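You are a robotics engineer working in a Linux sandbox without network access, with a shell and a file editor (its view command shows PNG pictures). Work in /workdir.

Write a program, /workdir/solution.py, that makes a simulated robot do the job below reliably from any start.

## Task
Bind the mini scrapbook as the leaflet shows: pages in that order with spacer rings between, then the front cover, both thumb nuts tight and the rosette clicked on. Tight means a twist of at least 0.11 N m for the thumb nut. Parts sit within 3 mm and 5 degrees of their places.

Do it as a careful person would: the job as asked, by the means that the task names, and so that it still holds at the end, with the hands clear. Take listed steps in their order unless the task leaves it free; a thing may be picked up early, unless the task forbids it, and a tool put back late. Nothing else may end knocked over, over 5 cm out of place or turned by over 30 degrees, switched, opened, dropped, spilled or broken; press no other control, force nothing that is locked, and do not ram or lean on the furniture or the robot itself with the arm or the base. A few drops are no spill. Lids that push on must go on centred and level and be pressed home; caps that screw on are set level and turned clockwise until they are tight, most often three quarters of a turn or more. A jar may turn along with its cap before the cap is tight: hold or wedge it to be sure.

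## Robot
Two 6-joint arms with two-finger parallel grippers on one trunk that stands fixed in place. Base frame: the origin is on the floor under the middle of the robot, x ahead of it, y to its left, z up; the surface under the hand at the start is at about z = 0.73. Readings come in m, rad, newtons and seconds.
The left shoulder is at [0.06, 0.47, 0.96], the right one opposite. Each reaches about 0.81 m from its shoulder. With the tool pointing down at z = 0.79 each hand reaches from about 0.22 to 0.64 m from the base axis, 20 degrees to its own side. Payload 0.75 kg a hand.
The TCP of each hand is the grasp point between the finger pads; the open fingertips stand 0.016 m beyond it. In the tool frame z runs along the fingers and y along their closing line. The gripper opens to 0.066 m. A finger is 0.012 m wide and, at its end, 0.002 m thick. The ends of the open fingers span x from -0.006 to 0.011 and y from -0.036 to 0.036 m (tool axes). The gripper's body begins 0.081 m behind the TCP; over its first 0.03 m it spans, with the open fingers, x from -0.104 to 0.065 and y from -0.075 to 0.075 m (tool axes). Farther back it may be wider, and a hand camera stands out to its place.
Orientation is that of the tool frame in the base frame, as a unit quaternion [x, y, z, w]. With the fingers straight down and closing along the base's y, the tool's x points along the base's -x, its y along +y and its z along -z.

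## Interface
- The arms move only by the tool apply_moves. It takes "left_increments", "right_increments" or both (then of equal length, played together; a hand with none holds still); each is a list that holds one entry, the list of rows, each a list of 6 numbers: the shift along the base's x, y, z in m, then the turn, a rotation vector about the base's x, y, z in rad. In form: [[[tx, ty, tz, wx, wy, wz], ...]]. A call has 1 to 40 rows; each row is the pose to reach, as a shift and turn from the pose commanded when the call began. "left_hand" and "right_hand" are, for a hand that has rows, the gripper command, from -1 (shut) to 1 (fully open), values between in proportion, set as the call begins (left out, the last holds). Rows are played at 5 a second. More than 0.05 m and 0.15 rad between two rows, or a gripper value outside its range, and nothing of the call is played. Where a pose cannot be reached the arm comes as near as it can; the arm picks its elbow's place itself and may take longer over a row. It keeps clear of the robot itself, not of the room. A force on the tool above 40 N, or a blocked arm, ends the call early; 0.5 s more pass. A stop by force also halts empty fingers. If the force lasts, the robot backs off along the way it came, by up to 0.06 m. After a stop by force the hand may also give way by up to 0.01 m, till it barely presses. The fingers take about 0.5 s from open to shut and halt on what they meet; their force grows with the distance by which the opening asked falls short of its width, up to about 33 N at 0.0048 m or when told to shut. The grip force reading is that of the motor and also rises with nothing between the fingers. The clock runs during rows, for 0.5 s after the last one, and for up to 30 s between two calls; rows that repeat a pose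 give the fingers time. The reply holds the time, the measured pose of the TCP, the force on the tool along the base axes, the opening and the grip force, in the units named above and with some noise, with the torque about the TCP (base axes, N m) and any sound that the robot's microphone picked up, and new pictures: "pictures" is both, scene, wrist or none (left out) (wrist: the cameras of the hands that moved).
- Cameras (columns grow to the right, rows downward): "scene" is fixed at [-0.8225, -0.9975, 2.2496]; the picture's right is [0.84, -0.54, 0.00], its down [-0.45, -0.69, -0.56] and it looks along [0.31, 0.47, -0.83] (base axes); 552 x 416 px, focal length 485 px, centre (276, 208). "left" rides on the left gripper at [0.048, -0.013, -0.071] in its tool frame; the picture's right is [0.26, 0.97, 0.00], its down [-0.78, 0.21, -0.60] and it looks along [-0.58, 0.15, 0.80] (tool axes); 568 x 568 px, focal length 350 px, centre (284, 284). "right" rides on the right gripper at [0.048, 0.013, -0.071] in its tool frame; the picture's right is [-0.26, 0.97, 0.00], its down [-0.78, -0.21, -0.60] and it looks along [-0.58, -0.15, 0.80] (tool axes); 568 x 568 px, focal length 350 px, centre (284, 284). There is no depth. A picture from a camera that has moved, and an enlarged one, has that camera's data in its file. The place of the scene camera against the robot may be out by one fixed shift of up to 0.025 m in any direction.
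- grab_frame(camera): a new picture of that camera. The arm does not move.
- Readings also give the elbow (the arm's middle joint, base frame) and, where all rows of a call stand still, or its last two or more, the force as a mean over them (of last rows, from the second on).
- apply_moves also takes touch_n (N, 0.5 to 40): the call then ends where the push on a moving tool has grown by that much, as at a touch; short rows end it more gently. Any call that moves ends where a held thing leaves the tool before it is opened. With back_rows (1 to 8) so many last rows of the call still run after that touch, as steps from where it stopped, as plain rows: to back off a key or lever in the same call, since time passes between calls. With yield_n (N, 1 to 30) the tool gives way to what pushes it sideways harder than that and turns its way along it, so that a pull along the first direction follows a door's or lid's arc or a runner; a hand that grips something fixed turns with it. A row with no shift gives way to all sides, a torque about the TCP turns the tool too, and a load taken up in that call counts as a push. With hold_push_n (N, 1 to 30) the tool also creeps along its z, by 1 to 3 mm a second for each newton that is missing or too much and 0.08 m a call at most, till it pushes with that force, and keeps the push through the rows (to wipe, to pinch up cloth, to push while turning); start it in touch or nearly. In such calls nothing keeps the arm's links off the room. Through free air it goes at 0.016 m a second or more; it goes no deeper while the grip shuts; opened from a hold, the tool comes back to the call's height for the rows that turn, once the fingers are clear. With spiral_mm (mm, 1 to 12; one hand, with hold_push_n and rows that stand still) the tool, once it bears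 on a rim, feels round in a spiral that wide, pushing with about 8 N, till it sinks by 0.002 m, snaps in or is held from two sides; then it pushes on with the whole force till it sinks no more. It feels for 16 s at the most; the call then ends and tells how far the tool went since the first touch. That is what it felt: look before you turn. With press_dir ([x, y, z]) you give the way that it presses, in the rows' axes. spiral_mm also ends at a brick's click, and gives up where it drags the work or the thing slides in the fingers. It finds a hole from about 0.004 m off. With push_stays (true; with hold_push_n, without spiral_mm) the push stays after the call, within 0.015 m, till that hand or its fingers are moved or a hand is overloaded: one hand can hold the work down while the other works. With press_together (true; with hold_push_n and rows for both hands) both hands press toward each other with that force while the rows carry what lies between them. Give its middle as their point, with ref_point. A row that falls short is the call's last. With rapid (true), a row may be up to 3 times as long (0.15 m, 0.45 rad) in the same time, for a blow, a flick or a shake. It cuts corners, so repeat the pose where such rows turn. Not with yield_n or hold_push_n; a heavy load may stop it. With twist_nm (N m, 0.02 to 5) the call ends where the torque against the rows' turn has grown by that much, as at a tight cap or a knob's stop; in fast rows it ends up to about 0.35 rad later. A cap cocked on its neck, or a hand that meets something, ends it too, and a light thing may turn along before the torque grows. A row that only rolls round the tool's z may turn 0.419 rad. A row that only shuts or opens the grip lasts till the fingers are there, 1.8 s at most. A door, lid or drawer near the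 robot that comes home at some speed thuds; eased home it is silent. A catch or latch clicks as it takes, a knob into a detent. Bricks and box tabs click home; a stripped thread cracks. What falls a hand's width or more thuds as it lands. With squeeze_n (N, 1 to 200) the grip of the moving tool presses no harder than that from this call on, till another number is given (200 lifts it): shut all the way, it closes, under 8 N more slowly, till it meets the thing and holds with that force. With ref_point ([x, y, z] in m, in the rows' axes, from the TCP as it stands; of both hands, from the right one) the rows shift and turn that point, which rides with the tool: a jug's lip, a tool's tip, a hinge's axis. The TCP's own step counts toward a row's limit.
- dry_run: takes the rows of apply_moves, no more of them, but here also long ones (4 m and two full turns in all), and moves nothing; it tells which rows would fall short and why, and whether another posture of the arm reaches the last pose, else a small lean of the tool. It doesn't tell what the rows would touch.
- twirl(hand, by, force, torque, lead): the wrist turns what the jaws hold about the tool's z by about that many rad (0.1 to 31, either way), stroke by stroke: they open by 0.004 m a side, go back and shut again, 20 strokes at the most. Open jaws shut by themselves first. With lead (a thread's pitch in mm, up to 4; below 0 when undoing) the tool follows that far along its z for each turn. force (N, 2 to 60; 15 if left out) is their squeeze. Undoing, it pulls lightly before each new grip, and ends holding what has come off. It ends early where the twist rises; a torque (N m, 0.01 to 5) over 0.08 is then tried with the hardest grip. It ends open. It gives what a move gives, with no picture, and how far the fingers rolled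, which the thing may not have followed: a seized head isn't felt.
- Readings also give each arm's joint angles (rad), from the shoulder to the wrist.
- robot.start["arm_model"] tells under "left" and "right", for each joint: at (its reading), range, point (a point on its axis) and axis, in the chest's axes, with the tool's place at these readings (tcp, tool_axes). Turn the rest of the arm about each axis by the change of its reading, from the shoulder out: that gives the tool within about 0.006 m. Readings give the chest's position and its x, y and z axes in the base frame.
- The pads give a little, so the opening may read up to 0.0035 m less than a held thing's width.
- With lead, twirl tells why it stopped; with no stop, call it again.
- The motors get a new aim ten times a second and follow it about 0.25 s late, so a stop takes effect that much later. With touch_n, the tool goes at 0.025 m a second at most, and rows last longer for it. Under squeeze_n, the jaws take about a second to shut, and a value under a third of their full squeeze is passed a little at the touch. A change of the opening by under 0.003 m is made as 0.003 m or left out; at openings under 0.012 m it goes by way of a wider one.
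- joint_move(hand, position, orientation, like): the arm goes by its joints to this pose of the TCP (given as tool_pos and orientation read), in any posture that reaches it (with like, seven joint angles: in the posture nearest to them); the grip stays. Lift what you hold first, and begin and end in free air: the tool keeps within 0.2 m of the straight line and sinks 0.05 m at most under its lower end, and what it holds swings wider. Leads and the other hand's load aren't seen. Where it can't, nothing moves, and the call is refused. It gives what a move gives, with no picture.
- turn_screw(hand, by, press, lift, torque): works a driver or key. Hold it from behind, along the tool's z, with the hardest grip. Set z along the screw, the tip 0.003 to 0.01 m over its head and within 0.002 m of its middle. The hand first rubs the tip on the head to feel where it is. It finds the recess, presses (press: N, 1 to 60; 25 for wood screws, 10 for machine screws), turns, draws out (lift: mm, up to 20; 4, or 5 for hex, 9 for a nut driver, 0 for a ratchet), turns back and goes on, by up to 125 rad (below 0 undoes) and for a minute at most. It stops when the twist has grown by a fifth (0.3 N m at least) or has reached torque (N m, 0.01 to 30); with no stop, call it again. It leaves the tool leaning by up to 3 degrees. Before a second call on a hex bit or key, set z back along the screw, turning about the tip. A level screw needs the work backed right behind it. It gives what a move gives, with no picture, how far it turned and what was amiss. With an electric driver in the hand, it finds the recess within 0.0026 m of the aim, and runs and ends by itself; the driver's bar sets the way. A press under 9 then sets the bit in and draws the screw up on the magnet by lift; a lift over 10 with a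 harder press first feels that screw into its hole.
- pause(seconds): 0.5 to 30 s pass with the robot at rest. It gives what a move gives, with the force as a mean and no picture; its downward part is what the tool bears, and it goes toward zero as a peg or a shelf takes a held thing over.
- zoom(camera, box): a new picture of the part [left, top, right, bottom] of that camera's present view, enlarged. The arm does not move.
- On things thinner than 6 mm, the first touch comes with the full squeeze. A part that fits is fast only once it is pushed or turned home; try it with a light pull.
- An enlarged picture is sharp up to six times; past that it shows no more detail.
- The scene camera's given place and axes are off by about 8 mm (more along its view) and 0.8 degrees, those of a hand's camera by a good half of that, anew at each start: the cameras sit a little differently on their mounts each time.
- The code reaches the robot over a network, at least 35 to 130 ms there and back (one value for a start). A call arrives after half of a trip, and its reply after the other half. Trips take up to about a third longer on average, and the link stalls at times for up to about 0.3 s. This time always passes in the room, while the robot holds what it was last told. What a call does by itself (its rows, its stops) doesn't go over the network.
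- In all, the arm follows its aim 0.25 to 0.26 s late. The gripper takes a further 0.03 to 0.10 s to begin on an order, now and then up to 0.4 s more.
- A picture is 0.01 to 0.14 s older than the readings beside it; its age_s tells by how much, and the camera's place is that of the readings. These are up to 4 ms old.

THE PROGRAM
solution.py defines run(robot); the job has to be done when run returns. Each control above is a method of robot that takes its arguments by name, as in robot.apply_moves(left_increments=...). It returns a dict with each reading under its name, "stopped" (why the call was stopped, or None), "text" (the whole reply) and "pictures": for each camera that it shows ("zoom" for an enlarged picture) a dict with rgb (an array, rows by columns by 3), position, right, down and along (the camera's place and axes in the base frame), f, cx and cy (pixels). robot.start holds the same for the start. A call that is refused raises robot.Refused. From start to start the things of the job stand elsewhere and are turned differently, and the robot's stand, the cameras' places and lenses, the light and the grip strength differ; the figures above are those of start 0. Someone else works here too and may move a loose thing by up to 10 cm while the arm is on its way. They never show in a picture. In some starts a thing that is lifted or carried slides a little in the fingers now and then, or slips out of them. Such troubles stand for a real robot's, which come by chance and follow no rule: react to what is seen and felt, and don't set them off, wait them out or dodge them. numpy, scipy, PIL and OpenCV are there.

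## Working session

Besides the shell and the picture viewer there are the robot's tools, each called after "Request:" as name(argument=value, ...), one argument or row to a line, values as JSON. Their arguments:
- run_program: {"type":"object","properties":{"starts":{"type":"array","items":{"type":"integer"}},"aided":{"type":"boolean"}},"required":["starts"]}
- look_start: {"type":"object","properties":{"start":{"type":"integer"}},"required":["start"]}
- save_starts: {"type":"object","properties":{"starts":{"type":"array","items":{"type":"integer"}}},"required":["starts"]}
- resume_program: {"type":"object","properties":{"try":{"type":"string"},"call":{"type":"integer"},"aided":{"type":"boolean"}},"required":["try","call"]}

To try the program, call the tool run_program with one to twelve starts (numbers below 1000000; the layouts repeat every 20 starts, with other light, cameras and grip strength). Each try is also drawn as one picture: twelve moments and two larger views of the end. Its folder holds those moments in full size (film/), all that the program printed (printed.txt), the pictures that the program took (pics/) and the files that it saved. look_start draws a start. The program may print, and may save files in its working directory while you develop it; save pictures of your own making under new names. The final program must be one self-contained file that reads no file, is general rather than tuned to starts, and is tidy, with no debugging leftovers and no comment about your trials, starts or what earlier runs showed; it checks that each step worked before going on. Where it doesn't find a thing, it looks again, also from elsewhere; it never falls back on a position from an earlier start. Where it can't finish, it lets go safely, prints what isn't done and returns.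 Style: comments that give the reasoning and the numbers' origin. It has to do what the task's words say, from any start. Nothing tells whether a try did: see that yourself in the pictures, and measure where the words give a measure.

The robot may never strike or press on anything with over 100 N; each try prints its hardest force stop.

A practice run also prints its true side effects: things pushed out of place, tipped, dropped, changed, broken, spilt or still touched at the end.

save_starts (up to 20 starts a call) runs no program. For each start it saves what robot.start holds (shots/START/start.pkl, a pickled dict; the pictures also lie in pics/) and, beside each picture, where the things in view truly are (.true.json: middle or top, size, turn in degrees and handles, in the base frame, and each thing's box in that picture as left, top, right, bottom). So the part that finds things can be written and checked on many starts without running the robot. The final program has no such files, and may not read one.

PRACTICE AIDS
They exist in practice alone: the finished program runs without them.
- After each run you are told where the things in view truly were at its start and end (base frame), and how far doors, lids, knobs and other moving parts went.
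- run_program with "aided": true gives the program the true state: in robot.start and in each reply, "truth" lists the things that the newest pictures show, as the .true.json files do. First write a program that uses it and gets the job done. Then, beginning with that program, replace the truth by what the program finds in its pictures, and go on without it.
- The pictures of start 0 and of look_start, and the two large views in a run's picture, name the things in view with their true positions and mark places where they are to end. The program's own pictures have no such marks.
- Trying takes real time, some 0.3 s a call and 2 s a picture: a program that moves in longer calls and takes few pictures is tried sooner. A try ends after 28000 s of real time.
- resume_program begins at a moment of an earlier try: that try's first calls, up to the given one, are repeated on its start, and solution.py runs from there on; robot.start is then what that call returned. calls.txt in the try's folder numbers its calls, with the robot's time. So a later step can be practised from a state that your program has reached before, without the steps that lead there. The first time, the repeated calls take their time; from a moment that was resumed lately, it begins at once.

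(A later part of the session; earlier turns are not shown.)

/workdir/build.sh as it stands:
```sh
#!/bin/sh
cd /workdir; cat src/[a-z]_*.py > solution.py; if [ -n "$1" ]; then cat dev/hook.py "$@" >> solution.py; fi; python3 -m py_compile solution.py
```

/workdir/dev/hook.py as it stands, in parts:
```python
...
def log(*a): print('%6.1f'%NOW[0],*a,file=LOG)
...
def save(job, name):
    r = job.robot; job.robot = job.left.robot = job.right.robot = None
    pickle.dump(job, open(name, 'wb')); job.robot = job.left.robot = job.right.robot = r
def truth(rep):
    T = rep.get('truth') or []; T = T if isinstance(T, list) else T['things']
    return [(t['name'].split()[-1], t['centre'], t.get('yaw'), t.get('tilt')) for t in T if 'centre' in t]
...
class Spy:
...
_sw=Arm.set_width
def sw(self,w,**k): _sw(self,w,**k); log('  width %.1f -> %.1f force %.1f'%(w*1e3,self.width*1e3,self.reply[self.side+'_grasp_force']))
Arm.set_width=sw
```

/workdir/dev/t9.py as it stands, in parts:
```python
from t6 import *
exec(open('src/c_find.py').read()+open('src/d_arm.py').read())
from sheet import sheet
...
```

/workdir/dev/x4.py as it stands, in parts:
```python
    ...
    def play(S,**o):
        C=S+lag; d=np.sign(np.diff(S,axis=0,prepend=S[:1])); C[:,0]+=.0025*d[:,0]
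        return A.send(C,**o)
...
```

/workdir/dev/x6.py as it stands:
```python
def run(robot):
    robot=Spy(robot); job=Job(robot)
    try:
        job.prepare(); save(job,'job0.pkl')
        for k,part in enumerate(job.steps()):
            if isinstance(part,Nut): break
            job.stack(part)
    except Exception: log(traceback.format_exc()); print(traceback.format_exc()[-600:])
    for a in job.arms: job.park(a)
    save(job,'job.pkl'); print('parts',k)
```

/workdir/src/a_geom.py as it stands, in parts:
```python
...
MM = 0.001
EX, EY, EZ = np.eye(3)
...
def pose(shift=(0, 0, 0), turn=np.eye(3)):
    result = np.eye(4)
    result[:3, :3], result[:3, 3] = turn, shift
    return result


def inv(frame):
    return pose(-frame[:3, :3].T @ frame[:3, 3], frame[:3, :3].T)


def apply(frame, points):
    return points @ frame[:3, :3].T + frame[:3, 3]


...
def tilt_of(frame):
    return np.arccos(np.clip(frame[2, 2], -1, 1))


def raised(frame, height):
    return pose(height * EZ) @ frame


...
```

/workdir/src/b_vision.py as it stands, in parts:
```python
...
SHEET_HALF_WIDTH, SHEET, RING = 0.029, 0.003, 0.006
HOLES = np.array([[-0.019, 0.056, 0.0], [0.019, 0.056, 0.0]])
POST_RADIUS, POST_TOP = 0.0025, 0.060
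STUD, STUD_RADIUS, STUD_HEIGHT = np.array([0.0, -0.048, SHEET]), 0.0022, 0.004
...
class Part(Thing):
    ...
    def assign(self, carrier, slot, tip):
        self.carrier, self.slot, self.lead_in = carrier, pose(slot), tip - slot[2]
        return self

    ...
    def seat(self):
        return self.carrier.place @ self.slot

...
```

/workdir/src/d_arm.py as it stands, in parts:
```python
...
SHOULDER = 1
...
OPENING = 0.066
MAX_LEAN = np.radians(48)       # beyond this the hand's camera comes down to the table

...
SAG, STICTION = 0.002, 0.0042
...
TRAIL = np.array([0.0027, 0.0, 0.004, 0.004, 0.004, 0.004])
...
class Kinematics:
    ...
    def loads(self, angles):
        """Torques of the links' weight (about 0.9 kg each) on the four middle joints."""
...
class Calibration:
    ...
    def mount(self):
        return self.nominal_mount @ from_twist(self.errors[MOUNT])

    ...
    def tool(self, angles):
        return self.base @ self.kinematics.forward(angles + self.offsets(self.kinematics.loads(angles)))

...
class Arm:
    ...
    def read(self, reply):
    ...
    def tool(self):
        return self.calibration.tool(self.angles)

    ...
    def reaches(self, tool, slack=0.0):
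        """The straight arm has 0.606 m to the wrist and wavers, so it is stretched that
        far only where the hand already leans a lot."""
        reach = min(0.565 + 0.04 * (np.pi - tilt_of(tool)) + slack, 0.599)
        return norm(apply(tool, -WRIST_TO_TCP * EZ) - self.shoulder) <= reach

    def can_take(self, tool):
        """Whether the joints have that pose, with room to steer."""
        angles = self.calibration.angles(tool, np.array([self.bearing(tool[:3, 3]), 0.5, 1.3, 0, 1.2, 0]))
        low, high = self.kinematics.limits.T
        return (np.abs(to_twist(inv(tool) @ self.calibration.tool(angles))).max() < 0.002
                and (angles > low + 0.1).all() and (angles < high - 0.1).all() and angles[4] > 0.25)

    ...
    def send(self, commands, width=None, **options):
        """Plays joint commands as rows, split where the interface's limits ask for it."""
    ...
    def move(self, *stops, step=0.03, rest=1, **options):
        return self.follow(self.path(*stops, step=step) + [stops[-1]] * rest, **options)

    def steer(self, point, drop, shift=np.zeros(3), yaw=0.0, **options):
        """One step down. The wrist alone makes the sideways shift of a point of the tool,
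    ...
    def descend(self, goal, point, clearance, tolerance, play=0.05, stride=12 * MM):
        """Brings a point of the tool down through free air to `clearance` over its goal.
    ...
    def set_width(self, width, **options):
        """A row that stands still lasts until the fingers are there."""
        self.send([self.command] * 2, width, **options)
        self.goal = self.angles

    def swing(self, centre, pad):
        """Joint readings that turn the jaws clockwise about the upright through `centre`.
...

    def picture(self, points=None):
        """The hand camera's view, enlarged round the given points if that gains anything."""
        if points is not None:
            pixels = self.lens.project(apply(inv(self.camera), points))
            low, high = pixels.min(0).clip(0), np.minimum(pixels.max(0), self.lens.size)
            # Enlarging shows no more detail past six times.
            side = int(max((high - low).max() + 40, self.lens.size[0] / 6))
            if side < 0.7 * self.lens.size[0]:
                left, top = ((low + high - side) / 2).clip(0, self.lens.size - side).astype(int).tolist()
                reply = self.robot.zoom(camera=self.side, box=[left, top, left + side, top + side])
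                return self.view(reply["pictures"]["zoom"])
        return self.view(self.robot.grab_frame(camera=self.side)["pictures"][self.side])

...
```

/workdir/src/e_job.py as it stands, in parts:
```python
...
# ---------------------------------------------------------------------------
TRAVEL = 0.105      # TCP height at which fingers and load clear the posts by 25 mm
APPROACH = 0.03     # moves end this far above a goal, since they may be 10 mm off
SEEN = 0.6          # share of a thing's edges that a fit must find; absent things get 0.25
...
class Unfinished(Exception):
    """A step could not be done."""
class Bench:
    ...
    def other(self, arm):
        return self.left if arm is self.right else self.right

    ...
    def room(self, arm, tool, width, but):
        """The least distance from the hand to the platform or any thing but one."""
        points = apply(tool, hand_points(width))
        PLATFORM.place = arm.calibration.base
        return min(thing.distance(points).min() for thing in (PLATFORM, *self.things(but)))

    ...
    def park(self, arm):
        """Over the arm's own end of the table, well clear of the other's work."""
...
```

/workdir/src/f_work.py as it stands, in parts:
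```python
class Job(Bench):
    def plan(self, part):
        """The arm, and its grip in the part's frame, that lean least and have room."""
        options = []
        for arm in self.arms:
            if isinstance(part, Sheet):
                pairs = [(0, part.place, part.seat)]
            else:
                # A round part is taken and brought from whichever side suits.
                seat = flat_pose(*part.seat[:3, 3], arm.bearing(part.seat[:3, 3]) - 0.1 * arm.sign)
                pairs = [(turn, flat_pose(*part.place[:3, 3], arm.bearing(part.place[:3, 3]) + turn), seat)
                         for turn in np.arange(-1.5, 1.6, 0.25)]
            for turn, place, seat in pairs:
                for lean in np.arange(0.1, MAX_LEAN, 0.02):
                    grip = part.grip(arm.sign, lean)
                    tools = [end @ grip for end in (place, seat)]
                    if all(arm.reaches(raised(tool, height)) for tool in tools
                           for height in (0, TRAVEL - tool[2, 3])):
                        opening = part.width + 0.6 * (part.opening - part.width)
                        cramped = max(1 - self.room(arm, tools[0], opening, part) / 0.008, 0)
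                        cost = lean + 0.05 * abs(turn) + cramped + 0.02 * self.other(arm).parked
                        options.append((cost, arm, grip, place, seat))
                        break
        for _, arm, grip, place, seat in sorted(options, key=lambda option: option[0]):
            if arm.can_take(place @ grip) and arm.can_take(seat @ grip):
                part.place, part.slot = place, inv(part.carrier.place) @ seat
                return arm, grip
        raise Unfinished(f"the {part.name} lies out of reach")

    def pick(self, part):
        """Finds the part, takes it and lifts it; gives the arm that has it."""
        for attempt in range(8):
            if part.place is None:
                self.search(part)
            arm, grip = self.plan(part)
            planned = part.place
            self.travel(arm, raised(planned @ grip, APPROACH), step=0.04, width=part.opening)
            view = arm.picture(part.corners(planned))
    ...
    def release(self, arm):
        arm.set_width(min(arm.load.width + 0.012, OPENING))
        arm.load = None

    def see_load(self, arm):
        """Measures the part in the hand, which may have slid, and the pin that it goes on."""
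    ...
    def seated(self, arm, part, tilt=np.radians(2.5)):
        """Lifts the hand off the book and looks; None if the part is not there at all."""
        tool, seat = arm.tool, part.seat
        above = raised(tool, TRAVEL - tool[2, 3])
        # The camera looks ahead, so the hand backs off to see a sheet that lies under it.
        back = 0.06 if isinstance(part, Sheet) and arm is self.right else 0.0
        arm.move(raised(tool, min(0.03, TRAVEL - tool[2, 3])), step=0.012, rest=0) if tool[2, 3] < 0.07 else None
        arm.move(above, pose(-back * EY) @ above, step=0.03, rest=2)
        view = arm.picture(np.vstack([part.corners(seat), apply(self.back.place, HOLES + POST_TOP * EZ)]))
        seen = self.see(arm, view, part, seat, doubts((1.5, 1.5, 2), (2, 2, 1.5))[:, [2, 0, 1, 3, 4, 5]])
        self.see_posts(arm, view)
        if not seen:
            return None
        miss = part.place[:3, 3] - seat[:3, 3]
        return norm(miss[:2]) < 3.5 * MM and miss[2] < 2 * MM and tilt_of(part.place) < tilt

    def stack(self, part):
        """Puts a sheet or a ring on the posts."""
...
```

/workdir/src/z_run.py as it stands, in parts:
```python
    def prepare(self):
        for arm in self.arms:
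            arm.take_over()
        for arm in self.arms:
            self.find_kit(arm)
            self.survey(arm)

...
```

```bash
cd /workdir; cat dev/x4.py; ls runs/022_start0; head -c 5000 runs/022_start0/printed.txt
```

```text
def nuts(robot,side='left'): return [t[1:] for t in truth(robot.grab_frame(camera=side)) if t[0] in('thumb ','back c') and t[1][0]>.44]
def run(robot):
    job = load_job(robot, '/workdir/runs/019_start0/jobend.pkl'); L, R = job.left, job.right
    globals()['trace']=lambda *a: None
    A=L; Z=[184,150,384,350]
    n=nut(flat_pose(-.075,.065)); job.supply.append(n); p=POSTS[1]; az=A.bearing(p); local=np.array([0,0,.007])
    seat=flat_pose(*p[:2],.055)
    pick,put=job.grip(A,local,[n.place,seat],[az,az],5*MM,np.radians(6)); print('lean',180-np.degrees(tilt_of(pick)))
    job.travel(A,raised(pick,.03),width=.04); v=snap(job,A,'pre',place=n.place)
    n.place,fit=job.measure(A,v,n,1.5*MM); n.place=flat_pose(*n.place[:2,3]); print('nut',n.place[:3,3]*1e3,fit.support,fit.count)
    pick,put=job.grip(A,local,[n.place,seat],[az,az],5*MM,np.radians(6)); pad=apply(inv(pick)@n.place,local)
    A.descend(pick,pad,.5*MM,.8*MM); A.set_width(0,7,squeeze_n=30); print('closed',A.width,err(A,pick))
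    held=inv(A.tool)@n.place; held=pose((0,-apply(held,local)[1],0))@held; A.goal=A.angles; A.move(raised(A.tool,.03),step=.01); print('held',held[:3,3]*1e3,A.width)
    top=raised(seat,.005)@inv(held); point=held[:3,3]
    job.travel(A, raised(top,.022), top[2,3]+.035); snap(job,A,'hoverz',Z,held=held)
    for k in range(5):
        A.descend(top, point, 2.5*MM, .7*MM, 1, 5*MM); A.sink(raised(top,-9*MM), point, 5*MM, 4*MM); print('in',A.miss(top,point)[0]*1e3)
        if A.miss(top,point)[0][2]<-3*MM: break
        A.move(raised(top,.035),raised(top,.022),step=.012)
    print(nuts(robot))
    centre=p+[0,0,.0615]; pad=apply(inv(A.tool),centre)*[1,0,1]; print('pad',pad*1e3,'e',(A.command-A.angles)*1e3)
    S=job.swing(A,centre,pad); lag=np.zeros(6); lag[1]=(A.command-A.angles)[1]-.012
    print(len(S),S[0],S[len(S)//2],S[-1])
    def play(S,**o):
        C=S+lag; d=np.sign(np.diff(S,axis=0,prepend=S[:1])); C[:,0]+=.0025*d[:,0]
        return A.send(C,**o)
    def rep(tag): print(tag,'%.0f'%A.reply['time_s'],(apply(A.tool,pad)-centre)*1e3,'w',A.width,'F',A.force,'M',A.reply['left_moment'],'e',(A.command-A.angles)*1e3)
    play(S[len(S)//2:]); rep('first'); print(nuts(robot))
    last=None; sq=8; stuck=0
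    for k in range(34):
        A.set_width(.027,2); play(S[::-1]); rep(' back')
        A.set_width(0,6 if sq<9 else 5,squeeze_n=sq); play(S); rep('turn sq%d'%sq); N=nuts(robot); print('     ',N)
        yaw=[t for t in N if t[0][2]>.8]; yaw=yaw[0][1] if yaw else None
        if yaw is not None and last is not None and (last-yaw)%360<40 or (last is not None and yaw is not None and (last-yaw)%360>340):
            stuck+=1; sq={8:12,12:16,16:22,22:33,33:33}[sq]; snap(job,A,'stuck',Z)
            if stuck>5: break
        last=yaw
    A.set_width(.03,2); A.goal=A.angles; A.move(raised(A.tool,.04),step=.012); snap(job,A,'end'); save(job,'job.pkl')
calls.txt
film
film.png
job.pkl
pics
pics.pkl
printed.txt
s00_pre.png
s01_hoverz.png
s02_stuck.png
s03_stuck.png
s04_stuck.png
s05_stuck.png
s06_stuck.png
s07_stuck.png
s08_end.png
solution.py
lean 17.45915590261646
nut [-74.67  64.89   0.  ] 0.8585858585858585 48
closed 0.0168 [-0.2  -0.99 -0.    0.02 -0.77  0.23]
held [ 6.31 -0.07 19.26] 0.0168
in [ 0.81  0.04 -5.19]
[([0.498, 0.031, 0.809], 91.0, 0), ([0.478, -0.025, 0.778], -91.0, 0)]
pad [ 4.69 -0.   12.73] e [-3.41  0.23 -0.01 -1.16 -6.07 -2.42]
13 [ 0.91  0.89  1.05 -0.48  0.93  1.11] [ 0.78  0.89  0.99  0.    0.94 -0.  ] [ 0.66  0.89  1.04  0.49  0.93 -1.11]
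first 873 [ 0.54  0.32 -0.01] w 0.0168 F [ 6.4 -4.1  4.3] M [0.21, 0.05, -0.07] e [ -2.7  -13.09   3.92   5.99  -2.69  -4.22]
[([0.497, 0.031, 0.809], 50.0, 0), ([0.478, -0.025, 0.778], -91.0, 0)]
 back 878 [-3.5  -2.46 -1.23] w 0.0268 F [ 3.1 -3.9  2.5] M [0.17, 0.15, 0.12] e [ -2.15 -13.59   2.24 -10.61  -3.23   2.47]
turn sq8 884 [ 0.02  1.7  -2.42] w 0.0164 F [ 4.6 -1.   3.6] M [0.14, 0.13, -0.08] e [ -3.1  -13.98  -0.51  12.04  -0.75 -12.03]
      [([0.497, 0.029, 0.812], -18.0, 2), ([0.477, -0.026, 0.78], -91.0, 2)]
 back 890 [-4.83 -1.67 -4.54] w 0.0272 F [ 4.  -5.7  2. ] M [0.16, 0.15, 0.1] e [ -2.96 -14.92  -6.12  -8.79   2.23  -2.42]
turn sq8 896 [ 0.23  3.23 -4.04] w 0.0164 F [ 5.2 -0.3  2. ] M [0.16, 0.01, -0.02] e [ -1.41 -14.53  -4.09  13.45   0.54  -8.46]
      [([0.497, 0.029, 0.811], -107.0, 1), ([0.478, -0.026, 0.78], -91.0, 1)]
 back 901 [-3.91 -3.39 -1.93] w 0.0272 F [ 3.8 -3.4  0.9] M [-0.17, -0.06, -0.09] e [ -3.28 -15.35   3.18 -11.07  -1.24   0.97]
turn sq8 908 [ 0.44  1.17 -0.52] w 0.0164 F [ 3.7 -0.8  3.2] M [0.22, 0.14, -0.1] e [ -4.2  -15.05   9.39  18.52  -9.84 -18.65]
      [([0.497, 0.028, 0.814], 162.0, 3), ([0.478, -0.026, 0.781], -91.0, 3)]
 back 913 [-3.31 -2.79 -2.33] w 0.0272 F [0.5 0.5 2.8] M [-0.11, -0.01, -0.05] e [ -1.52 -14.94   0.96 -11.49   2.     5.99]
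turn sq8 919 [ 0.63  0.42 -0.52] w 0.0164 F [-0.5  0.4  0.8] M [0.07, -0.24, 0.09] e [ -4.13 -16.72  11.61  15.06  -9.29 -15.42]
      [([0.498, 0.028, 0.814], 71.0, 3), ([0.478, -0.026, 0.781], -91.0, 3)]
 back 924 [-4.1  -1.55 -4.74] w 0.0272 F [ 4.5 -5.7  2.3] M [0.14, 0.12, 0.15] e [ -2.89 -17.13  -3.28  -5.25   1.01  -3.73]
turn sq8 930 [ 0.    2.02 -2.93] w 0.0164 F [ 5.9 -3.3  1.1] M [0.15, 0.09, -0.05] e [ -2.86 -14.86  -0.09  13.01  -1.67 -15.32]
      [([0.497, 0.029, 0.811], -18.0, 1), ([0.477, -0.026, 0.78], -91.0, 1)]
 back 936 [-3.7  -1.83 -3.74] w 0.0272 F [ 3.6 -5.   1. ] M [-0.03, 0.06, 0.02] e [ -2.42 -16.9   -0.16  -7.07  -0.9    2.89]
turn sq8 942 [ 0.35  0.24 -0.11] w 0.0164 F [ 1.9 -1.1  2.4] M [0.16, 0.0, -0.02] e [ -5.74 -14.67   9.59  18.77  -7.27 -22.77]
      [([0.497, 0.027, 0.814], -109.0, 3), ([0.478, -0.027, 0.782], -91.0, 3)]
 back 947 [-4.34 -1.28 -5.96] w 0.0272 F [ 4.1 -6.8  1.3] M [0.17, 0.13, 0.13] e [ -1.68 -16.8   -7.42  -8.29   6.05  -0.81]
turn sq8 954 [ 0.13  2.54 -3.53] w 0.0164 F [ 4.8 -1.7  2.5] M [0.24, 0.14, -0.07] e [ -2.52 -15.18  -1.05  14.55  -1.12 -10.98]
      [([0.497, 0.029, 0.811], 162.0, 1), ([0.477, -0.026, 0.78], -91.0, 1)]
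 back 959 [-3.23 -0.87 -4.96] w 0.0272 F [ 4.6 -5.1  0.9] M [0.11, 0.17, 0.03] e [  0.34 -16.66  -4.1  -10.01   3.83   3.27]
turn sq8 965 [ 0.03  2.08 -3.43] w 0.0164 F [ 1.  -0.1  1.8] M [0.11, -0.21, 0.07] e [ -4.2  -16.36   2.58  19.29  -3.19 -18.9 ]
      [([0.497, 0.029, 0.811], 71.0, 2), ([0.477, -0.026, 0.78], -91.0, 2)]
 back 970 [-3.84 -1.96 -4.45] w 0.0272 F [ 4.4 -5.4  0.9] M [0.14, 0.17, 0.09] e [ -1.75 -17.89   0.1  -10.49   0.3    2.8 ]
turn sq8 976 [-0.29  2.66 -3.63] w 0.0164 F [ 5.8 -2.7  1.5] M [0.15, 0.1, -0.06] e [ -2.85 -15.07  -1.14  15.44  -2.83 -12.14]
      [([0.497, 0.029, 0.81], -19.0, 1), ([0.477, -0.026, 0.78], -91.0, 1)]
 back 982 [-3.08 -2.34 -1.92] w 0.0272 F [ 3.7 -4.3  2.7] M [0.1, 0.12, 0.06] e [ -2.27 -15.68   3.22  -7.25  -2.77   2.39]
turn sq8 988 [ 0.41  1.33 -1.93] w 0.0164 F [ 5.  -1.1  2.8] M [0.12, 0.06, -0.05] e [ -3.09 -17.23   8.11  14.23  -7.99 -12.89]
      [([0.497, 0.029, 0.81], -109.0, 2), ([0.477, -0.026, 0.78], -91.0, 2)]
 back 994 [-4.24 -1.31 -6.16] w 0.0272 F [ 2.1 -1.5  0.8] M [-0.01, 0.04, -0.03] e [ -0.98 -15.87  -9.98  -9.23   9.98   1.24]
turn sq8 1000 [ 0.97  1.55 -1.92] w 0.0164 F [ 2.2 -0.7  0.9] M [0.07, -0.17, 0.08] e [ -3.7  -16.07   6.39  18.56  -4.01 -16.09]
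      [([0.498, 0.028, 0.812], 161.0, 2), ([0.478, -0.026, 0.781], -91.0, 2)]
 back 1005 [-3.86 -1.16 -4.76] w 0.0272 F [ 4.6 -6.   2.4] M [0.16, 0.13, 0.09] e [ -0.37 -16.39  -3.28 -12.4    1.72   4.47]
turn sq8 1011 [ 0.32  3.32 -4.74] w 0.0164 F [ 5.  -2.   2.2] M [0.24, 0.13, -0.08] e [ -1.32 -15.28  -5.13  13.22   2.7  -10.34]
      [([0.497, 0.03, 0.808], 70.0, 1), ([0.478, -0.026, 0.779], -91.0, 1)]
 back 1016 [-4.01 -2.46 -3.83] w 0.0272 F [-0.5  0.6  1.7] M [-0.1, 0.01, 0.01] e [ -3.08 -17.01  -0.3   -7.85   0.79   2.2 ]
turn sq8 1023 [ 0.43  1.94 -3.13] w 0.0164 F [ 3.1 -0.5  1.1] M [0.1, -0.15, 0.08] e [ -3.05 -17.02   4.01  15.77  -3.76 -13.34]
      [([0.497, 0.029, 0.809], -20.0, 1), ([0.478, -0.026, 0.78], -91.0, 1)]
 back 1028 [-2.9  -2.14 -2.94] w 0.0272 F [ 4.2 -4.6  2.6] M [
```

```bash
cd /workdir; python3 - <<'E'
import re
p='src/d_arm.py'; s=open(p).read()
s=s.replace('''        """Whether the joints have that pose, with room to steer."""
        angles =''','''        """Whether the joints have that pose, with room to steer."""
        if not self.reaches(tool) or not self.reaches(raised(tool, TRAVEL - tool[2, 3])):
            return False
        angles =''')
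s=s.replace("(angles > low + 0.1).all() and (angles < high - 0.1).all()","(angles > low + 0.04).all() and (angles < high - 0.04).all()")
s=s.replace("MAX_LEAN = np.radians(48)  ","TRAVEL = 0.105                  # TCP height at which fingers and load clear the posts by 25 mm\nMAX_LEAN = np.radians(48)  ")
s=s.replace('''    def picture(self, points=None):''','''    def sweep(self, stroke, width, **options):
        """Works the jaws and then plays a stroke, with the shoulder amid its play."""
        commands = stroke + TRAIL * np.sign(np.diff(stroke, axis=0, prepend=[self.angles]))
        commands[:, SHOULDER] -= (SAG + STICTION / 2) * self.kinematics.loads(self.angles)[0]
        done = self.send([self.command] * 2 + list(commands), width, **options)
        self.goal = self.angles
        return done

    def picture(self, points=None):''')
open(p,'w').write(s)
p='src/e_job.py'; s=open(p).read()
s=s.replace("TRAVEL = 0.105      # TCP height at which fingers and load clear the posts by 25 mm\n","")
open(p,'w').write(s)
p='src/f_work.py'; s=open(p).read()
a=s.index("                    tools = [end @ grip for end in (place, seat)]"); b=s.index("    def pick(self")
s=s[:a]+'''                    if arm.can_take(seat @ grip) and arm.can_take(place @ grip):
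                        opening = part.width + 0.6 * (part.opening - part.width)
                        cramped = max(1 - self.room(arm, place @ grip, opening, part) / 0.008, 0)
                        cost = lean + 0.05 * abs(turn) + cramped + 0.02 * self.other(arm).parked
                        options.append((cost, arm, grip, place, seat))
                        break
        if not options:
            raise Unfinished(f"the {part.name} lies out of reach")
        _, arm, grip, part.place, seat = min(options, key=lambda option: option[0])
        part.slot = inv(part.carrier.place) @ seat
        return arm, grip

'''+s[b:]
s=s.replace('''        arm.move(raised(tool, min(0.03, TRAVEL - tool[2, 3])), step=0.012, rest=0) if tool[2, 3] < 0.07 else None
''','''        if tool[2, 3] < TRAVEL - APPROACH:
            arm.move(raised(tool, APPROACH), step=0.012, rest=0)
''')
open(p,'w').write(s)
E
cat > dev/x7.py <<'E'
PAD=np.array([3.8,0,12])*MM
def nuts(rep): return [(tuple(np.round(np.array(t[1])*1e3).astype(int).tolist()),t[2],t[3]) for t in truth(rep) if t[0]=='nut' and t[1][2]>.77]
def screw(job,robot,nut,mode):
    A=job.mount(nut); centre=nut.seat[:3,3]+9*MM*EZ
    def rep(tag):
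        T=A.tool; m=apply(T,PAD)-centre; c=np.cross(T[:3,1],EZ)
        log(tag,'along %.1f across %.1f z %.1f'%(m@c*1e3,m@T[:3,1]*1e3,m[2]*1e3),'az %.0f lean %.0f'%(np.degrees(np.arctan2(c[1],c[0])),180-np.degrees(tilt_of(T))),'w %.1f g %.0f'%(A.width*1e3,A.reply[A.side+'_grasp_force']),'F',A.force,'tw %.2f'%A.twist,'e',(A.command-A.angles)*1e3,nuts(A.reply),A.reply['stopped'] or '')
    rep('in'); log('load',A.kinematics.loads(A.angles))
    job.release(A); A.descend(pose(centre,A.tool[:3,:3])@pose(-PAD),PAD,0,1*MM); rep('down')
    robot.grab_frame(camera=A.side)
    turned=0; first=True
    while turned<8*2*np.pi:
        t=time.time(); S=A.swing(centre,PAD); span=(len(S)-1)*.125
        if first: log(len(S),'%.2f s'%(time.time()-t)); 
        if mode==1: S=S[np.unique(np.r_[np.arange(0,len(S),2),len(S)-1])]
        o=dict(rapid=True) if mode==1 else {}
        A.sweep(S[::-1][len(S)//2 if first else 1:],.027,**o); rep(' back'); first=False
        if mode==0: A.sweep(S[1:],0,squeeze_n=10,twist_nm=.1)
        else: A.sweep(S[1:],.016,squeeze_n=200,**o)
        rep('turn'); turned+=span
    A.set_width(.03); A.move(raised(A.tool,.04),step=.012); robot.grab_frame(camera=A.side)
def run(robot):
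    robot=Spy(robot); job=Job(robot)
    try:
        job.prepare(); save(job,'job0.pkl')
        cover=job.sheets[-1]; job.stack(cover.assign(job.back,SHEET*EZ,POST_TOP)); save(job,'job1.pkl')
        for k,(nut,hole) in enumerate(zip(job.nuts,HOLES[::-1])):
            screw(job,robot,nut.assign(job.back,hole+.0505*EZ,POST_TOP),k)
        save(job,'job2.pkl')
        A=job.mount(job.rosette.assign(cover,STUD,SHEET+STUD_HEIGHT)); R=job.rosette; key=apply(A.held,R.key)
        for k in range(12):
            A.steer(key,3*MM); log('press',(apply(A.tool,key)-R.seat[:3,3])*1e3,A.force,[t for t in truth(A.reply) if t[0]=='rosette'])
            if 'click' in A.reply['text']: break
        job.see_load(A); job.release(A); job.seated(A,R)
    except Exception: log(traceback.format_exc()); print(traceback.format_exc()[-600:])
    for a in job.arms: job.park(a)
    save(job,'job.pkl')
E
./build.sh dev/x7.py
```

```text
(no output)
```

Request:
run_program(
  starts=[0,6,2],
  aided=true,
)

```text
start 0: the simulator could not run this start; take another

start 6: the program did not end by itself; ended at 18291 s after 12125 calls; force stops 0; side effects: mini nut is still touched; picture: runs/025_start6/film.png
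truly, at the start (base frame, m): photo page middle [0.483, -0.27, 0.759], turned -90.0 degrees; spacer ring middle [0.383, 0.25, 0.757], turned -90.0 degrees; spacer ring middle [0.383, -0.39, 0.757], turned -90.0 degrees; photo page middle [0.583, 0.12, 0.759], turned -90.0 degrees; spacer ring middle [0.433, -0.39, 0.757], turned -90.0 degrees; photo page middle [0.383, -0.27, 0.759], turned -90.0 degrees; spacer ring middle [0.483, -0.39, 0.757], turned -90.0 degrees; photo page middle [0.383, 0.12, 0.759], turned -90.0 degrees; spacer ring middle [0.533, 0.25, 0.757], turned -90.0 degrees; spacer ring middle [0.533, -0.39, 0.757], turned -90.0 degrees; photo page middle [0.583, -0.27, 0.759], turned -90.0 degrees; spacer ring middle [0.583, 0.25, 0.757], turned -90.0 degrees; spacer ring middle [0.583, -0.39, 0.757], turned -90.0 degrees; front cover middle [0.483, 0.12, 0.758], turned -90.0 degrees; thumb nut middle [0.391, 0.008, 0.753], turned 1.0 degrees; thumb nut middle [0.408, -0.065, 0.753], turned 90.0 degrees
truly, at the end (base frame, m): photo page middle [0.483, -0.269, 0.759], turned -90.0 degrees; photo page middle [0.583, 0.121, 0.759], turned -90.0 degrees; photo page middle [0.383, -0.269, 0.759], turned -90.0 degrees; photo page middle [0.383, 0.121, 0.759], turned -90.0 degrees; photo page middle [0.583, -0.269, 0.759], turned -90.0 degrees; spacer ring middle [0.583, 0.25, 0.757], turned -90.0 degrees; front cover middle [0.529, -0.075, 0.754], turned -90.0 degrees; thumb nut middle [0.548, -0.019, 0.807], turned -165.0 degrees; back cover middle [0.528, -0.075, 0.778], turned -91.0 degrees; binding board middle [0.483, -0.07, 0.744], turned -90.0 degrees; mini scrapbook leaflet middle [0.808, 0.015, 0.863], turned -100.0 degrees

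start 2: the program did not end by itself; ended at 45072 s after 35717 calls; force stops 0; side effects: none; picture: runs/025_start2/film.png
truly, at the start (base frame, m): photo page middle [0.383, -0.219, 0.759], turned -90.0 degrees; spacer ring middle [0.283, 0.3, 0.757], turned -90.0 degrees; spacer ring middle [0.283, -0.34, 0.757], turned -90.0 degrees; photo page middle [0.483, 0.171, 0.759], turned -90.0 degrees; spacer ring middle [0.333, 0.3, 0.757], turned -90.0 degrees; spacer ring middle [0.333, -0.34, 0.757], turned -90.0 degrees; photo page middle [0.283, -0.219, 0.759], turned -90.0 degrees; spacer ring middle [0.383, 0.3, 0.757], turned -90.0 degrees; spacer ring middle [0.383, -0.34, 0.757], turned -90.0 degrees; photo page middle [0.283, 0.171, 0.759], turned -90.0 degrees; spacer ring middle [0.433, -0.34, 0.757], turned -90.0 degrees; photo page middle [0.483, -0.219, 0.759], turned -90.0 degrees; spacer ring middle [0.483, -0.34, 0.757], turned -90.0 degrees; front cover middle [0.383, 0.17, 0.758], turned -90.0 degrees; thumb nut middle [0.308, 0.045, 0.753], turned 90.0 degrees; thumb nut middle [0.292, -0.011, 0.753], turned 71.0 degrees
truly, at the end (base frame, m): photo page middle [0.383, -0.219, 0.759], turned -90.0 degrees; spacer ring middle [0.283, -0.34, 0.757], turned -90.0 degrees; photo page middle [0.483, 0.171, 0.759], turned -90.0 degrees; spacer ring middle [0.333, -0.34, 0.757], turned -90.0 degrees; photo page middle [0.283, -0.219, 0.759], turned -90.0 degrees; spacer ring middle [0.383, -0.34, 0.757], turned -90.0 degrees; spacer ring middle [0.433, -0.34, 0.757], turned -90.0 degrees; photo page middle [0.483, -0.219, 0.759], turned -90.0 degrees; spacer ring middle [0.483, -0.34, 0.757], turned -90.0 degrees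; front cover middle [0.428, -0.025, 0.754], turned -89.0 degrees; thumb nut middle [0.409, 0.032, 0.808], turned -138.0 degrees; back cover middle [0.428, -0.024, 0.778], turned -90.0 degrees; binding board middle [0.383, -0.02, 0.744], turned -90.0 degrees; mini scrapbook leaflet middle [0.688, 0.046, 0.863], turned -86.0 degrees; pink baby t-shirt middle [0.61, -0.566, 0.752], its own corners (two of the hem, then the upper outer ends) [[0.657, -0.593, 0.732], [0.597, -0.623, 0.732], [0.562, -0.595, 0.731], [0.689, -0.499, 0.731]], the middle of its top edge [0.581, -0.573, 0.76], 28% lying open
```

```bash
cd /workdir; ls -la runs/025_start*/ | head -40; df -h /workdir | tail -1; for s in 2 6; do echo == $s; grep -v -e ' desc ' -e PIC -e ' sink ' -e 'look sup' -e TRUTH runs/025_start$s/log.txt | sed -n 18,62p | cut -c1-220; done
```

```text
runs/025_start0/:
total 34208
drwxr-xr-x  4 agent agent     4096 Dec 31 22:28 .
drwxr-xr-x 32 agent agent     4096 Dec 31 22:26 ..
drwxr-xr-x  2 agent agent  1581056 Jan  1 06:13 .link
-rw-r--r--  1 agent agent 12477804 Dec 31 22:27 job0.pkl
-rw-r--r--  1 agent agent 12501455 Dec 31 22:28 job1.pkl
-rw-r--r--  1 agent agent  4637278 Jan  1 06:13 log.txt
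drwxr-xr-x  2 agent agent     4096 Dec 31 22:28 pics
-rw-r--r--  1 agent agent        0 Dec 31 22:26 printed.txt
-rw-r--r--  1 agent agent    78242 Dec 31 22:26 solution.py
-rw-r--r--  1 agent agent  3718392 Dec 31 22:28 views.pkl

runs/025_start2/:
total 36684
drwxr-xr-x  4 agent agent     4096 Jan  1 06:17 .
drwxr-xr-x 32 agent agent     4096 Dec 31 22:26 ..
-rw-r--r--  1 agent agent   980355 Jan  1  1970 calls.txt
drwxr-xr-x  2 agent agent     4096 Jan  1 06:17 film
-rw-r--r--  1 agent agent   875371 Jan  1  1970 film.png
-rw-r--r--  1 agent agent 12477780 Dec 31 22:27 job0.pkl
-rw-r--r--  1 agent agent 12565216 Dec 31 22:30 job1.pkl
-rw-r--r--  1 agent agent  6894185 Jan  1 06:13 log.txt
drwxr-xr-x  2 agent agent     4096 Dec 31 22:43 pics
-rw-r--r--  1 agent agent        0 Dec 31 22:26 printed.txt
-rw-r--r--  1 agent agent    78242 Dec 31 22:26 solution.py
-rw-r--r--  1 agent agent  3651894 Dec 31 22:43 views.pkl

runs/025_start6/:
total 34388
drwxr-xr-x  4 agent agent     4096 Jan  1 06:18 .
drwxr-xr-x 32 agent agent     4096 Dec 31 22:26 ..
-rw-r--r--  1 agent agent   320623 Jan  1  1970 calls.txt
drwxr-xr-x  2 agent agent     4096 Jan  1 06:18 film
-rw-r--r--  1 agent agent   984703 Jan  1  1970 film.png
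-rw-r--r--  1 agent agent 12477391 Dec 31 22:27 job0.pkl
-rw-r--r--  1 agent agent 12511469 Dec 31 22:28 job1.pkl
-rw-r--r--  1 agent agent  1970580 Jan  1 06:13 log.txt
drwxr-xr-x  2 agent agent     4096 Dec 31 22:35 pics
-rw-r--r--  1 agent agent        0 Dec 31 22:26 printed.txt
/dev/vda        252G  3.1G   79G   4% /
== 2
 108.7    l see front cover 0.73 [-0.3 -0.3  1.2] 2.7 
 108.7    l see back cover 0.89 [ 0.7 -0.4 -0.2] 0.1 
 108.7 < seated False
 108.7 > square left front cover 
 121.1   width 0.0 -> 57.5 force 16.5
 121.1 > release left
 122.3   width 66.0 -> 66.0 force 0.0
 122.3 > seated left front cover 
 125.2    l see front cover 0.73 [-0.5 -0.3  1.9] 2.7 
 125.2    l see back cover 0.85 [ 0.2 -0.3 -0.2] 0.1 
 125.2 < seated False
 125.2 > square left front cover 
 137.1   width 0.0 -> 57.5 force 16.7
 137.1 > release left
 138.3   width 66.0 -> 66.0 force 0.0
 138.3 > seated left front cover 
 141.4    l see front cover 0.77 [-0.  -0.6  1.9] 2.7 
 141.4    l see back cover 0.82 [ 0.4 -0.2 -0.1] 0.1 
 141.4 < seated False
 141.4 > square left front cover 
 152.9   width 0.0 -> 57.5 force 16.3
 152.9 > release left
 154.1   width 66.0 -> 66.0 force 0.1
 154.1 > pick front cover
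 154.1 > plan front cover
 154.1   plan left lean 7 at [45.2 -5.9  4.6] yaw -0
 156.0    l see front cover 0.73 [-0.6 -0.3  0.3] 2.7 
 164.4   width 0.0 -> 57.5 force 17.4
 165.9 > thread left
 167.5    l see front cover 0.64 [-0.1 -0.1 -0.1] 0.3 
 167.5    l see back cover 0.06 [ 1.5 -1.2  0. ] 0.0 
 177.4    l see front cover 0.65 [ 0.  -0.1 -0.1] 0.1 
 177.4    l see back cover 0.06 [ 0.1  0.1 -0. ] 0.0 
 177.4    l in [-0.4  0.3 -6. ] 0.0 [ 1.4 -1.4  2.9]
 177.4 < thread True
 177.4 > lower left
 187.3 > release left
 188.9   width 66.0 -> 66.0 force 0.1
 188.9 > seated left front cover 
 191.8    l see front cover 0.81 [ 0.1 -0.3 -1.2] 0.3 
 191.8    l see back cover 0.85 [ 0.6  0.3 -0.2] 0.1 
 191.8 < seated True
 191.8 > mount thumb nut
 191.8 > pick thumb nut
 191.8 > search thumb nut
== 6
 100.9    l see front cover 0.79 [ 0.  -0.3  0.6] 0.3 
 100.9    l see back cover 0.81 [ 0.  -0.3  0.4] 0.1 
 100.9 < seated True
 100.9 > mount thumb nut
 100.9 > pick thumb nut
 100.9 > search thumb nut
 107.4    r see thumb nut 0.97 [ 0.1  0.4 -0.9] 1.1 
 107.4 > plan thumb nut
 107.4   plan right lean 25 at [-74.5   5.4  -0.9] yaw 49
 110.2    r see thumb nut 0.98 [-0.4  0.1  0.8] 0.4 
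 116.6   width 0.0 -> 16.6 force 32.7
 118.0 > thread right
 120.2    r see thumb nut 0.83 [-1.9  0.4  1.1] 1.2 
 120.2    r see back cover 0.91 [-0.3  0.2 -0.3] 0.1 
 129.7    r see thumb nut 0.80 [-1.8  0.3  0.9] 1.1 
 129.7    r see back cover 0.89 [ 0.4  0.5 -0.3] 0.2 
 129.7    r in [-0.5 -0.9  1.5] 0.0 [7.2 6.9 8.6]
 131.7    r see thumb nut 0.81 [-0.5  0.1  0.4] 0.3 
 131.7    r see back cover 0.92 [-0.5  0.2 -0.1] 0.0 
 139.3    r see thumb nut 0.75 [-0.6  0.1  0.1] 1.7 
 139.3    r see back cover 0.75 [ 0.1  0.7 -0.2] 0.1 
 139.3    r in [ 0.3 -0.8  2.1] 0.0 [6.3 5.6 8. ]
 141.5    r see thumb nut 0.80 [-0.4  0.1  0.2] 0.3 
 141.5    r see back cover 0.93 [ 0.2  0.5 -0.2] 0.0 
 149.0    r see thumb nut 0.81 [-0.5  0.1  0.3] 0.5 
 149.0    r see back cover 0.84 [ 0.6  1.2 -0.1] 0.1 
 149.0    r in [-0.7  0.3  2.8] 0.0 [2.7 1.3 7.9]
 151.3    r see thumb nut 0.81 [-0.4  0.1  0.1] 0.8 
 151.3    r see back cover 0.93 [0.4 0.7 0.1] 0.1 
 161.8    r see thumb nut 0.81 [ 0.5 -0.1 -0.3] 0.9 
 161.8    r see back cover 0.81 [ 0.2  0.7 -0.1] 0.0 
 161.8    r in [ 2.7  2.4 -0.7] 0.0 [3.5 3.9 6.7]
 164.2    r see thumb nut 0.85 [-0.2  0.   0. ] 1.2 
 164.2    r see back cover 0.86 [-0.4 -0.4 -0.3] 0.0 
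 174.8    r see thumb nut 0.80 [ 0.1 -0.  -0. ] 0.5 
 174.8    r see back cover 0.92 [ 0.2  0.3 -0.2] 0.1 
 174.8    r in [0.1 1.9 2.3] 0.0 [-3.  -2.5  4.9]
 176.8    r see thumb nut 0.85 [ 0.1 -0.  -0. ] 0.2 
 176.8    r see back cover 0.89 [-0.4 -0.2 -0.3] 0.1 
 183.6    r see thumb nut 0.80 [ 0.4 -0.  -0.1] 0.8 
 183.6    r see back cover 0.84 [ 0.7  0.9 -0.1] 0.1 
 183.6    r in [ 1.1 -0.5  1.8] 0.0 [0.6 0.6 6.5]
 185.7    r see thumb nut 0.85 [-0.1  0.   0. ] 0.4 
 185.7    r see back cover 0.90 [0.5 0.7 0. ] 0.0 
 193.1    r see thumb nut 0.80 [-0.4  0.1  0.2] 0.5 
```

```bash
cd /workdir; rm -rf runs/025_start0/.link; for s in 0 2 6; do echo == $s; head -3000 runs/025_start$s/log.txt > runs/025_start$s/l.txt; rm runs/025_start$s/log.txt;  grep -v -e ' desc ' -e PIC -e ' sink ' -e 'look sup' -e TRUTH runs/025_start$s/l.txt | grep -B9 -A12 -m1 ' in along' | cut -c1-200; done; grep -e ' in \[' -e 'see thumb'  runs/025_start[02]/l.txt | cut -c1-120
```

```text
== 0
 103.4    l see thumb nut 0.98 [-0.   0.1  1. ] 0.3 
 110.2   width 0.0 -> 16.8 force 33.4
 111.6 > thread left
 113.8    l see thumb nut 0.96 [-0.5 -0.2  0.3] 0.5 
 113.8    l see back cover 0.92 [0.4 0.1 0.1] 0.0 
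 122.0    l see thumb nut 1.00 [-0.2 -0.1  0.2] 0.3 
 122.0    l see back cover 0.76 [ 0.5  0.3 -0. ] 0.0 
 122.0    l in [-0.   0.5 -3.5] 0.0 [ 2.7 -2.7  3.3]
 122.0 < thread True
 122.0 in along -0.4 across 0.6 z 4.1 az -50 lean 16 w 16.8 g 34 F [ 2.7 -2.7  3.3] tw 0.05 e [-1.1 -7.4 -2.5 -1.  -2.6 -2.7] [((497, 32, 810), 94.0, 1)] 
 122.0 load [10.3  4.1 -0.   0.2]
 122.0 > release left
 123.9   width 29.8 -> 29.6 force 0.3
 124.7 down along -0.6 across 0.5 z 0.9 az -50 lean 16 w 29.6 g 0 F [-5.7  5.8  2.4] tw 0.01 e [-1.1 -6.9 -5.3 -1.1 -0.3 -2.6] [((497, 31, 809), 94.0, 0)] 
 124.7 13 0.13 s
 127.4  back along -2.1 across 0.8 z -5.2 az -2 lean 23 w 26.4 g 0 F [ 13.9 -14.6  -4.2] tw 0.03 e [  2.5 -43.3 -10.2  -7.1   7.1   3.6] [((497, 31, 809), 94.0, 0)] 
 133.0 turn along -1.6 across 0.4 z -1.3 az -87 lean 23 w 16.0 g 9 F [ 12.9 -11.7  -1.9] tw 0.01 e [ -1.8 -39.1  -5.    8.6   2.8 -12.1] [((497, 29, 812), 27.0, 2)] 
 137.7  back along -0.9 across -0.8 z -0.2 az -2 lean 24 w 27.2 g 0 F [ 10.3 -13.4  -0.5] tw 0.02 e [  2.8 -39.7   0.2 -10.9   0.3   6.7] [((497, 31, 809), 27.0, 0)] 
 143.5 turn along -0.9 across 0.0 z 0.4 az -88 lean 24 w 16.4 g 8 F [10.1 -8.6 -0.3] tw -0.01 e [ -2.8 -34.8  -8.2   7.2   5.3  -7.8] [((497, 31, 809), -65.0, 1)] 
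 147.3  back along -2.5 across 0.7 z -3.9 az -2 lean 24 w 27.2 g 0 F [ 10.2 -12.1  -2.8] tw -0.00 e [  2.3 -39.3 -12.5  -8.3   7.    3.7] [((497, 31, 808), -65.0, 0)] 
 153.5 turn along -0.6 across 0.3 z 1.3 az -88 lean 25 w 16.0 g 10 F [11.  -9.3 -1.7] tw -0.05 e [ -2.8 -34.7  -5.1   6.7   3.2  -5.1] [((497, 29, 813), -154.0, 2)] 
 158.1  back along -3.3 across 0.2 z -4.5 az -2 lean 25 w 27.2 g 0 F [ 11.7 -15.1  -2.9] tw 0.02 e [  0.2 -40.9 -11.3  -6.8   5.2   1.5] [((498, 31, 808), -154.0, 0)] 
== 2
 205.4    l see thumb nut 0.96 [ 1.  -0.5 -0.1] 0.8 
 212.7   width 0.0 -> 16.0 force 28.1
 214.2 > thread left
 217.0    l see thumb nut 0.96 [ 0.2 -0.2 -0.1] 0.4 
 217.0    l see back cover 0.88 [ 0.1  0.3 -0.1] 0.1 
 225.3    l see thumb nut 1.00 [-0.4 -0.1  0.4] 0.4 
 225.3    l see back cover 0.80 [-0.   0.4 -0.2] 0.1 
 225.3    l in [-0.  -0.1 -2.8] 0.0 [ 0.2 -2.4  4. ]
 225.3 < thread True
 225.3 in along 1.0 across 0.2 z 5.2 az -55 lean 9 w 16.0 g 28 F [ 0.2 -2.4  4. ] tw 0.04 e [  0.5 -13.7   9.5   2.  -13.9  -2.5] [((447, 31, 811), 107.0, 0)] 
 225.3 load [10.   4.  -0.   0.1]
 225.3 > release left
 227.0   width 29.8 -> 29.9 force 0.1
 227.8 down along -0.5 across 0.4 z 0.8 az -55 lean 9 w 29.9 g 0 F [-1.1  0.8  2. ] tw 0.00 e [  0.7 -13.5  -1.1   0.7   1.7  -1.6] [((447, 32, 809), 107.0, 0)] 
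 227.8 17 0.16 s
 231.2  back along 0.1 across 0.9 z -0.4 az 9 lean 18 w 26.9 g 0 F [  9.7 -12.5  -1.1] tw -0.03 e [  4.5 -39.7   1.1  -7.4  -3.8   2. ] [((447, 32, 809), 107.0, 0)] 
 238.6 turn along -2.0 across 0.6 z 1.3 az -106 lean 18 w 16.3 g 9 F [10.3 -9.5 -1.9] tw 0.03 e [ -0.7 -36.    0.1   9.1  -3.7 -12.4] [((448, 32, 812), 7.0, 1)] 
 243.8  back along -0.0 across 0.1 z 0.4 az 9 lean 19 w 27.2 g 0 F [  9.3 -12.3  -0.7] tw 0.01 e [  3.1 -37.2  -1.3  -4.8   0.5  -1.4] [((447, 31, 809), 7.0, 0)] 
 250.6 turn along -0.3 across 1.0 z 3.1 az -106 lean 20 w 17.3 g 9 F [ 8.9 -8.6 -0.2] tw -0.01 e [ -2.6 -33.9   1.9   7.9  -1.7  -7.4] [((448, 30, 812), -100.0, 0)] 
 255.1  back along -0.7 across 0.4 z -0.2 az 2 lean 16 w 27.5 g 0 F [  9.  -13.7  -1.1] tw 0.02 e [  4.5 -39.8   3.3 -12.   -6.    7.4] [((448, 31, 808), -100.0, 0)] 
 260.9 turn along -1.6 across -0.4 z -0.2 az -99 lean 16 w 16.7 g 8 F [  9.8 -10.6  -1.3] tw -0.00 e [ -3.4 -36.4  -3.6  12.2  -1.4 -12.7] [((446, 31, 811), 157.0, 2)] 
 264.9  back along -0.8 across 1.0 z -1.9 az 1 lean 16 w 26.9 g 0 F [  9.8 -13.   -1.9] tw 0.01 e [  3.5 -38.9  -5.1  -6.6   2.1   6.4] [((448, 31, 808), 157.0, 0)] 
== 6
 328.5    r see thumb nut 1.00 [-1.9 -1.3  0.5] 0.2 
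 335.1   width 0.0 -> 15.9 force 33.0
 336.4 > thread right
 338.6    r see thumb nut 0.82 [0.7 0.2 0.5] 0.1 
 338.6    r see back cover 0.91 [-0.6 -0.3 -0.3] 0.1 
 347.4    r see thumb nut 0.83 [-0.4  0.1  0.2] 0.4 
 347.4    r see back cover 0.82 [-0.1 -0.2 -0.2] 0.0 
 347.4    r in [-1.  -0.8 -4. ] 0.0 [7.9 6.7 5.5]
 347.4 < thread True
 347.4 in along -0.1 across -0.1 z 5.9 az 49 lean 27 w 15.9 g 33 F [7.9 6.7 5.5] tw 0.03 e [ 1.2 -7.7 -6.6  5.1  0.4 -0.7] [((547, -19, 809), 74.0, 0)] 
 347.4 load [10.5  4.2 -0.   0.3]
 347.4 > release right
 349.1   width 29.8 -> 30.0 force 0.0
 351.5 down along -0.5 across -0.1 z 0.3 az 49 lean 27 w 30.0 g 0 F [0.  0.8 3. ] tw -0.02 e [ 1.4 -6.9 -4.4  5.1 -4.8 -1.8] [((547, -19, 809), 74.0, 0)] 
 351.5 9 0.10 s
 353.7  back along -2.9 across -0.8 z -5.8 az 71 lean 32 w 26.6 g 0 F [17.4 12.5 -3.6] tw 0.03 e [ -1.2 -45.7  -7.9   9.9   4.6   0.9] [((547, -19, 809), 74.0, 0)] 
 357.0 turn along -1.4 across -1.8 z -2.7 az 14 lean 32 w 16.3 g 9 F [ 9.3  9.4 -4. ] tw -0.01 e [  5.6 -41.1  -6.1 -11.   -0.7  12.6] [((550, -20, 811), 34.0, 2)] 
 359.9  back along -1.9 across -1.1 z -2.5 az 71 lean 32 w 27.4 g 0 F [14.8 12.  -2. ] tw 0.04 e [ -3.6 -41.6  -4.3  18.6   3.3 -12. ] [((548, -19, 809), 34.0, 0)] 
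 363.5 turn along -0.3 across -1.3 z 2.2 az 14 lean 33 w 16.3 g 9 F [10.1 10.9 -0.6] tw -0.00 e [  5.1 -33.   -8.6  -6.4   2.1   8.3] [((550, -20, 813), -8.0, 2)] 
 366.9  back along -2.2 across -1.2 z -3.6 az 71 lean 34 w 27.4 g 0 F [13.4 10.4 -3.6] tw 0.05 e [ -1.6 -42.5  -7.2  11.    6.2  -3.3] [((548, -19, 809), -8.0, 0)] 
 371.1 turn along -0.3 across -1.6 z 0.4 az 14 lean 34 w 16.3 g 9 F [10.2 11.1 -2.3] tw -0.00 e [  6.1 -35.8  -7.8  -9.5   3.2   9.2] [((550, -20, 813), -54.0, 2)] 
 374.2  back along -2.5 across -0.9 z -3.0 az 71 lean 34 w 27.4 g 0 F [15.  11.3 -3. ] tw 0.03 e [ -0.9 -40.8  -8.1   8.5   3.6  -1.4] [((548, -19, 809), -53.0, 0)] 
runs/025_start0/l.txt:  79.1    l in [-0.6  0.1 -5.9] 0.0 [ 2.1 -2.3  3.2]
runs/025_start0/l.txt:  97.2    r see thumb nut 0.96 [ 0.  -0.8 -1.1] 0.3 
runs/025_start0/l.txt: 103.4    l see thumb nut 0.98 [-0.   0.1  1. ] 0.3 
runs/025_start0/l.txt: 113.8    l see thumb nut 0.96 [-0.5 -0.2  0.3] 0.5 
runs/025_start0/l.txt: 122.0    l see thumb nut 1.00 [-0.2 -0.1  0.2] 0.3 
runs/025_start0/l.txt: 122.0    l in [-0.   0.5 -3.5] 0.0 [ 2.7 -2.7  3.3]
runs/025_start2/l.txt:  83.8    l in [ 0.3 -0.6 -7.9] 0.0 [ 4.  -3.8  2.6]
runs/025_start2/l.txt: 177.4    l in [-0.4  0.3 -6. ] 0.0 [ 1.4 -1.4  2.9]
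runs/025_start2/l.txt: 198.3    r see thumb nut 0.97 [ 0.5  0.5 -0.6] 2.2 
runs/025_start2/l.txt: 205.4    l see thumb nut 0.96 [ 1.  -0.5 -0.1] 0.8 
runs/025_start2/l.txt: 217.0    l see thumb nut 0.96 [ 0.2 -0.2 -0.1] 0.4 
runs/025_start2/l.txt: 225.3    l see thumb nut 1.00 [-0.4 -0.1  0.4] 0.4 
runs/025_start2/l.txt: 225.3    l in [-0.  -0.1 -2.8] 0.0 [ 0.2 -2.4  4. ]
runs/025_start2/l.txt: 568.4    r see thumb nut 0.21 [ 3.3 -0.2  0.8] 2.8 
runs/025_start2/l.txt: 568.4    r see thumb nut 0.19 [ 3.1 -0.4  2.3] 3.2 
runs/025_start2/l.txt: 568.4    r see thumb nut 0.96 [-0.2 -0.6 -1.1] 0.4 
runs/025_start2/l.txt: 575.5    l see thumb nut 0.95 [ 0.8 -0.3  0.3] 1.0 
runs/025_start2/l.txt: 586.2    l see thumb nut 0.95 [-0.1 -0.2  0.3] 0.7 
runs/025_start2/l.txt: 596.4    l see thumb nut 1.00 [-0.6 -0.1  0.8] 0.3 
runs/025_start2/l.txt: 596.4    l in [-0.3  0.5 -2.6] 0.0 [ 1.5 -0.8  4.3]
```

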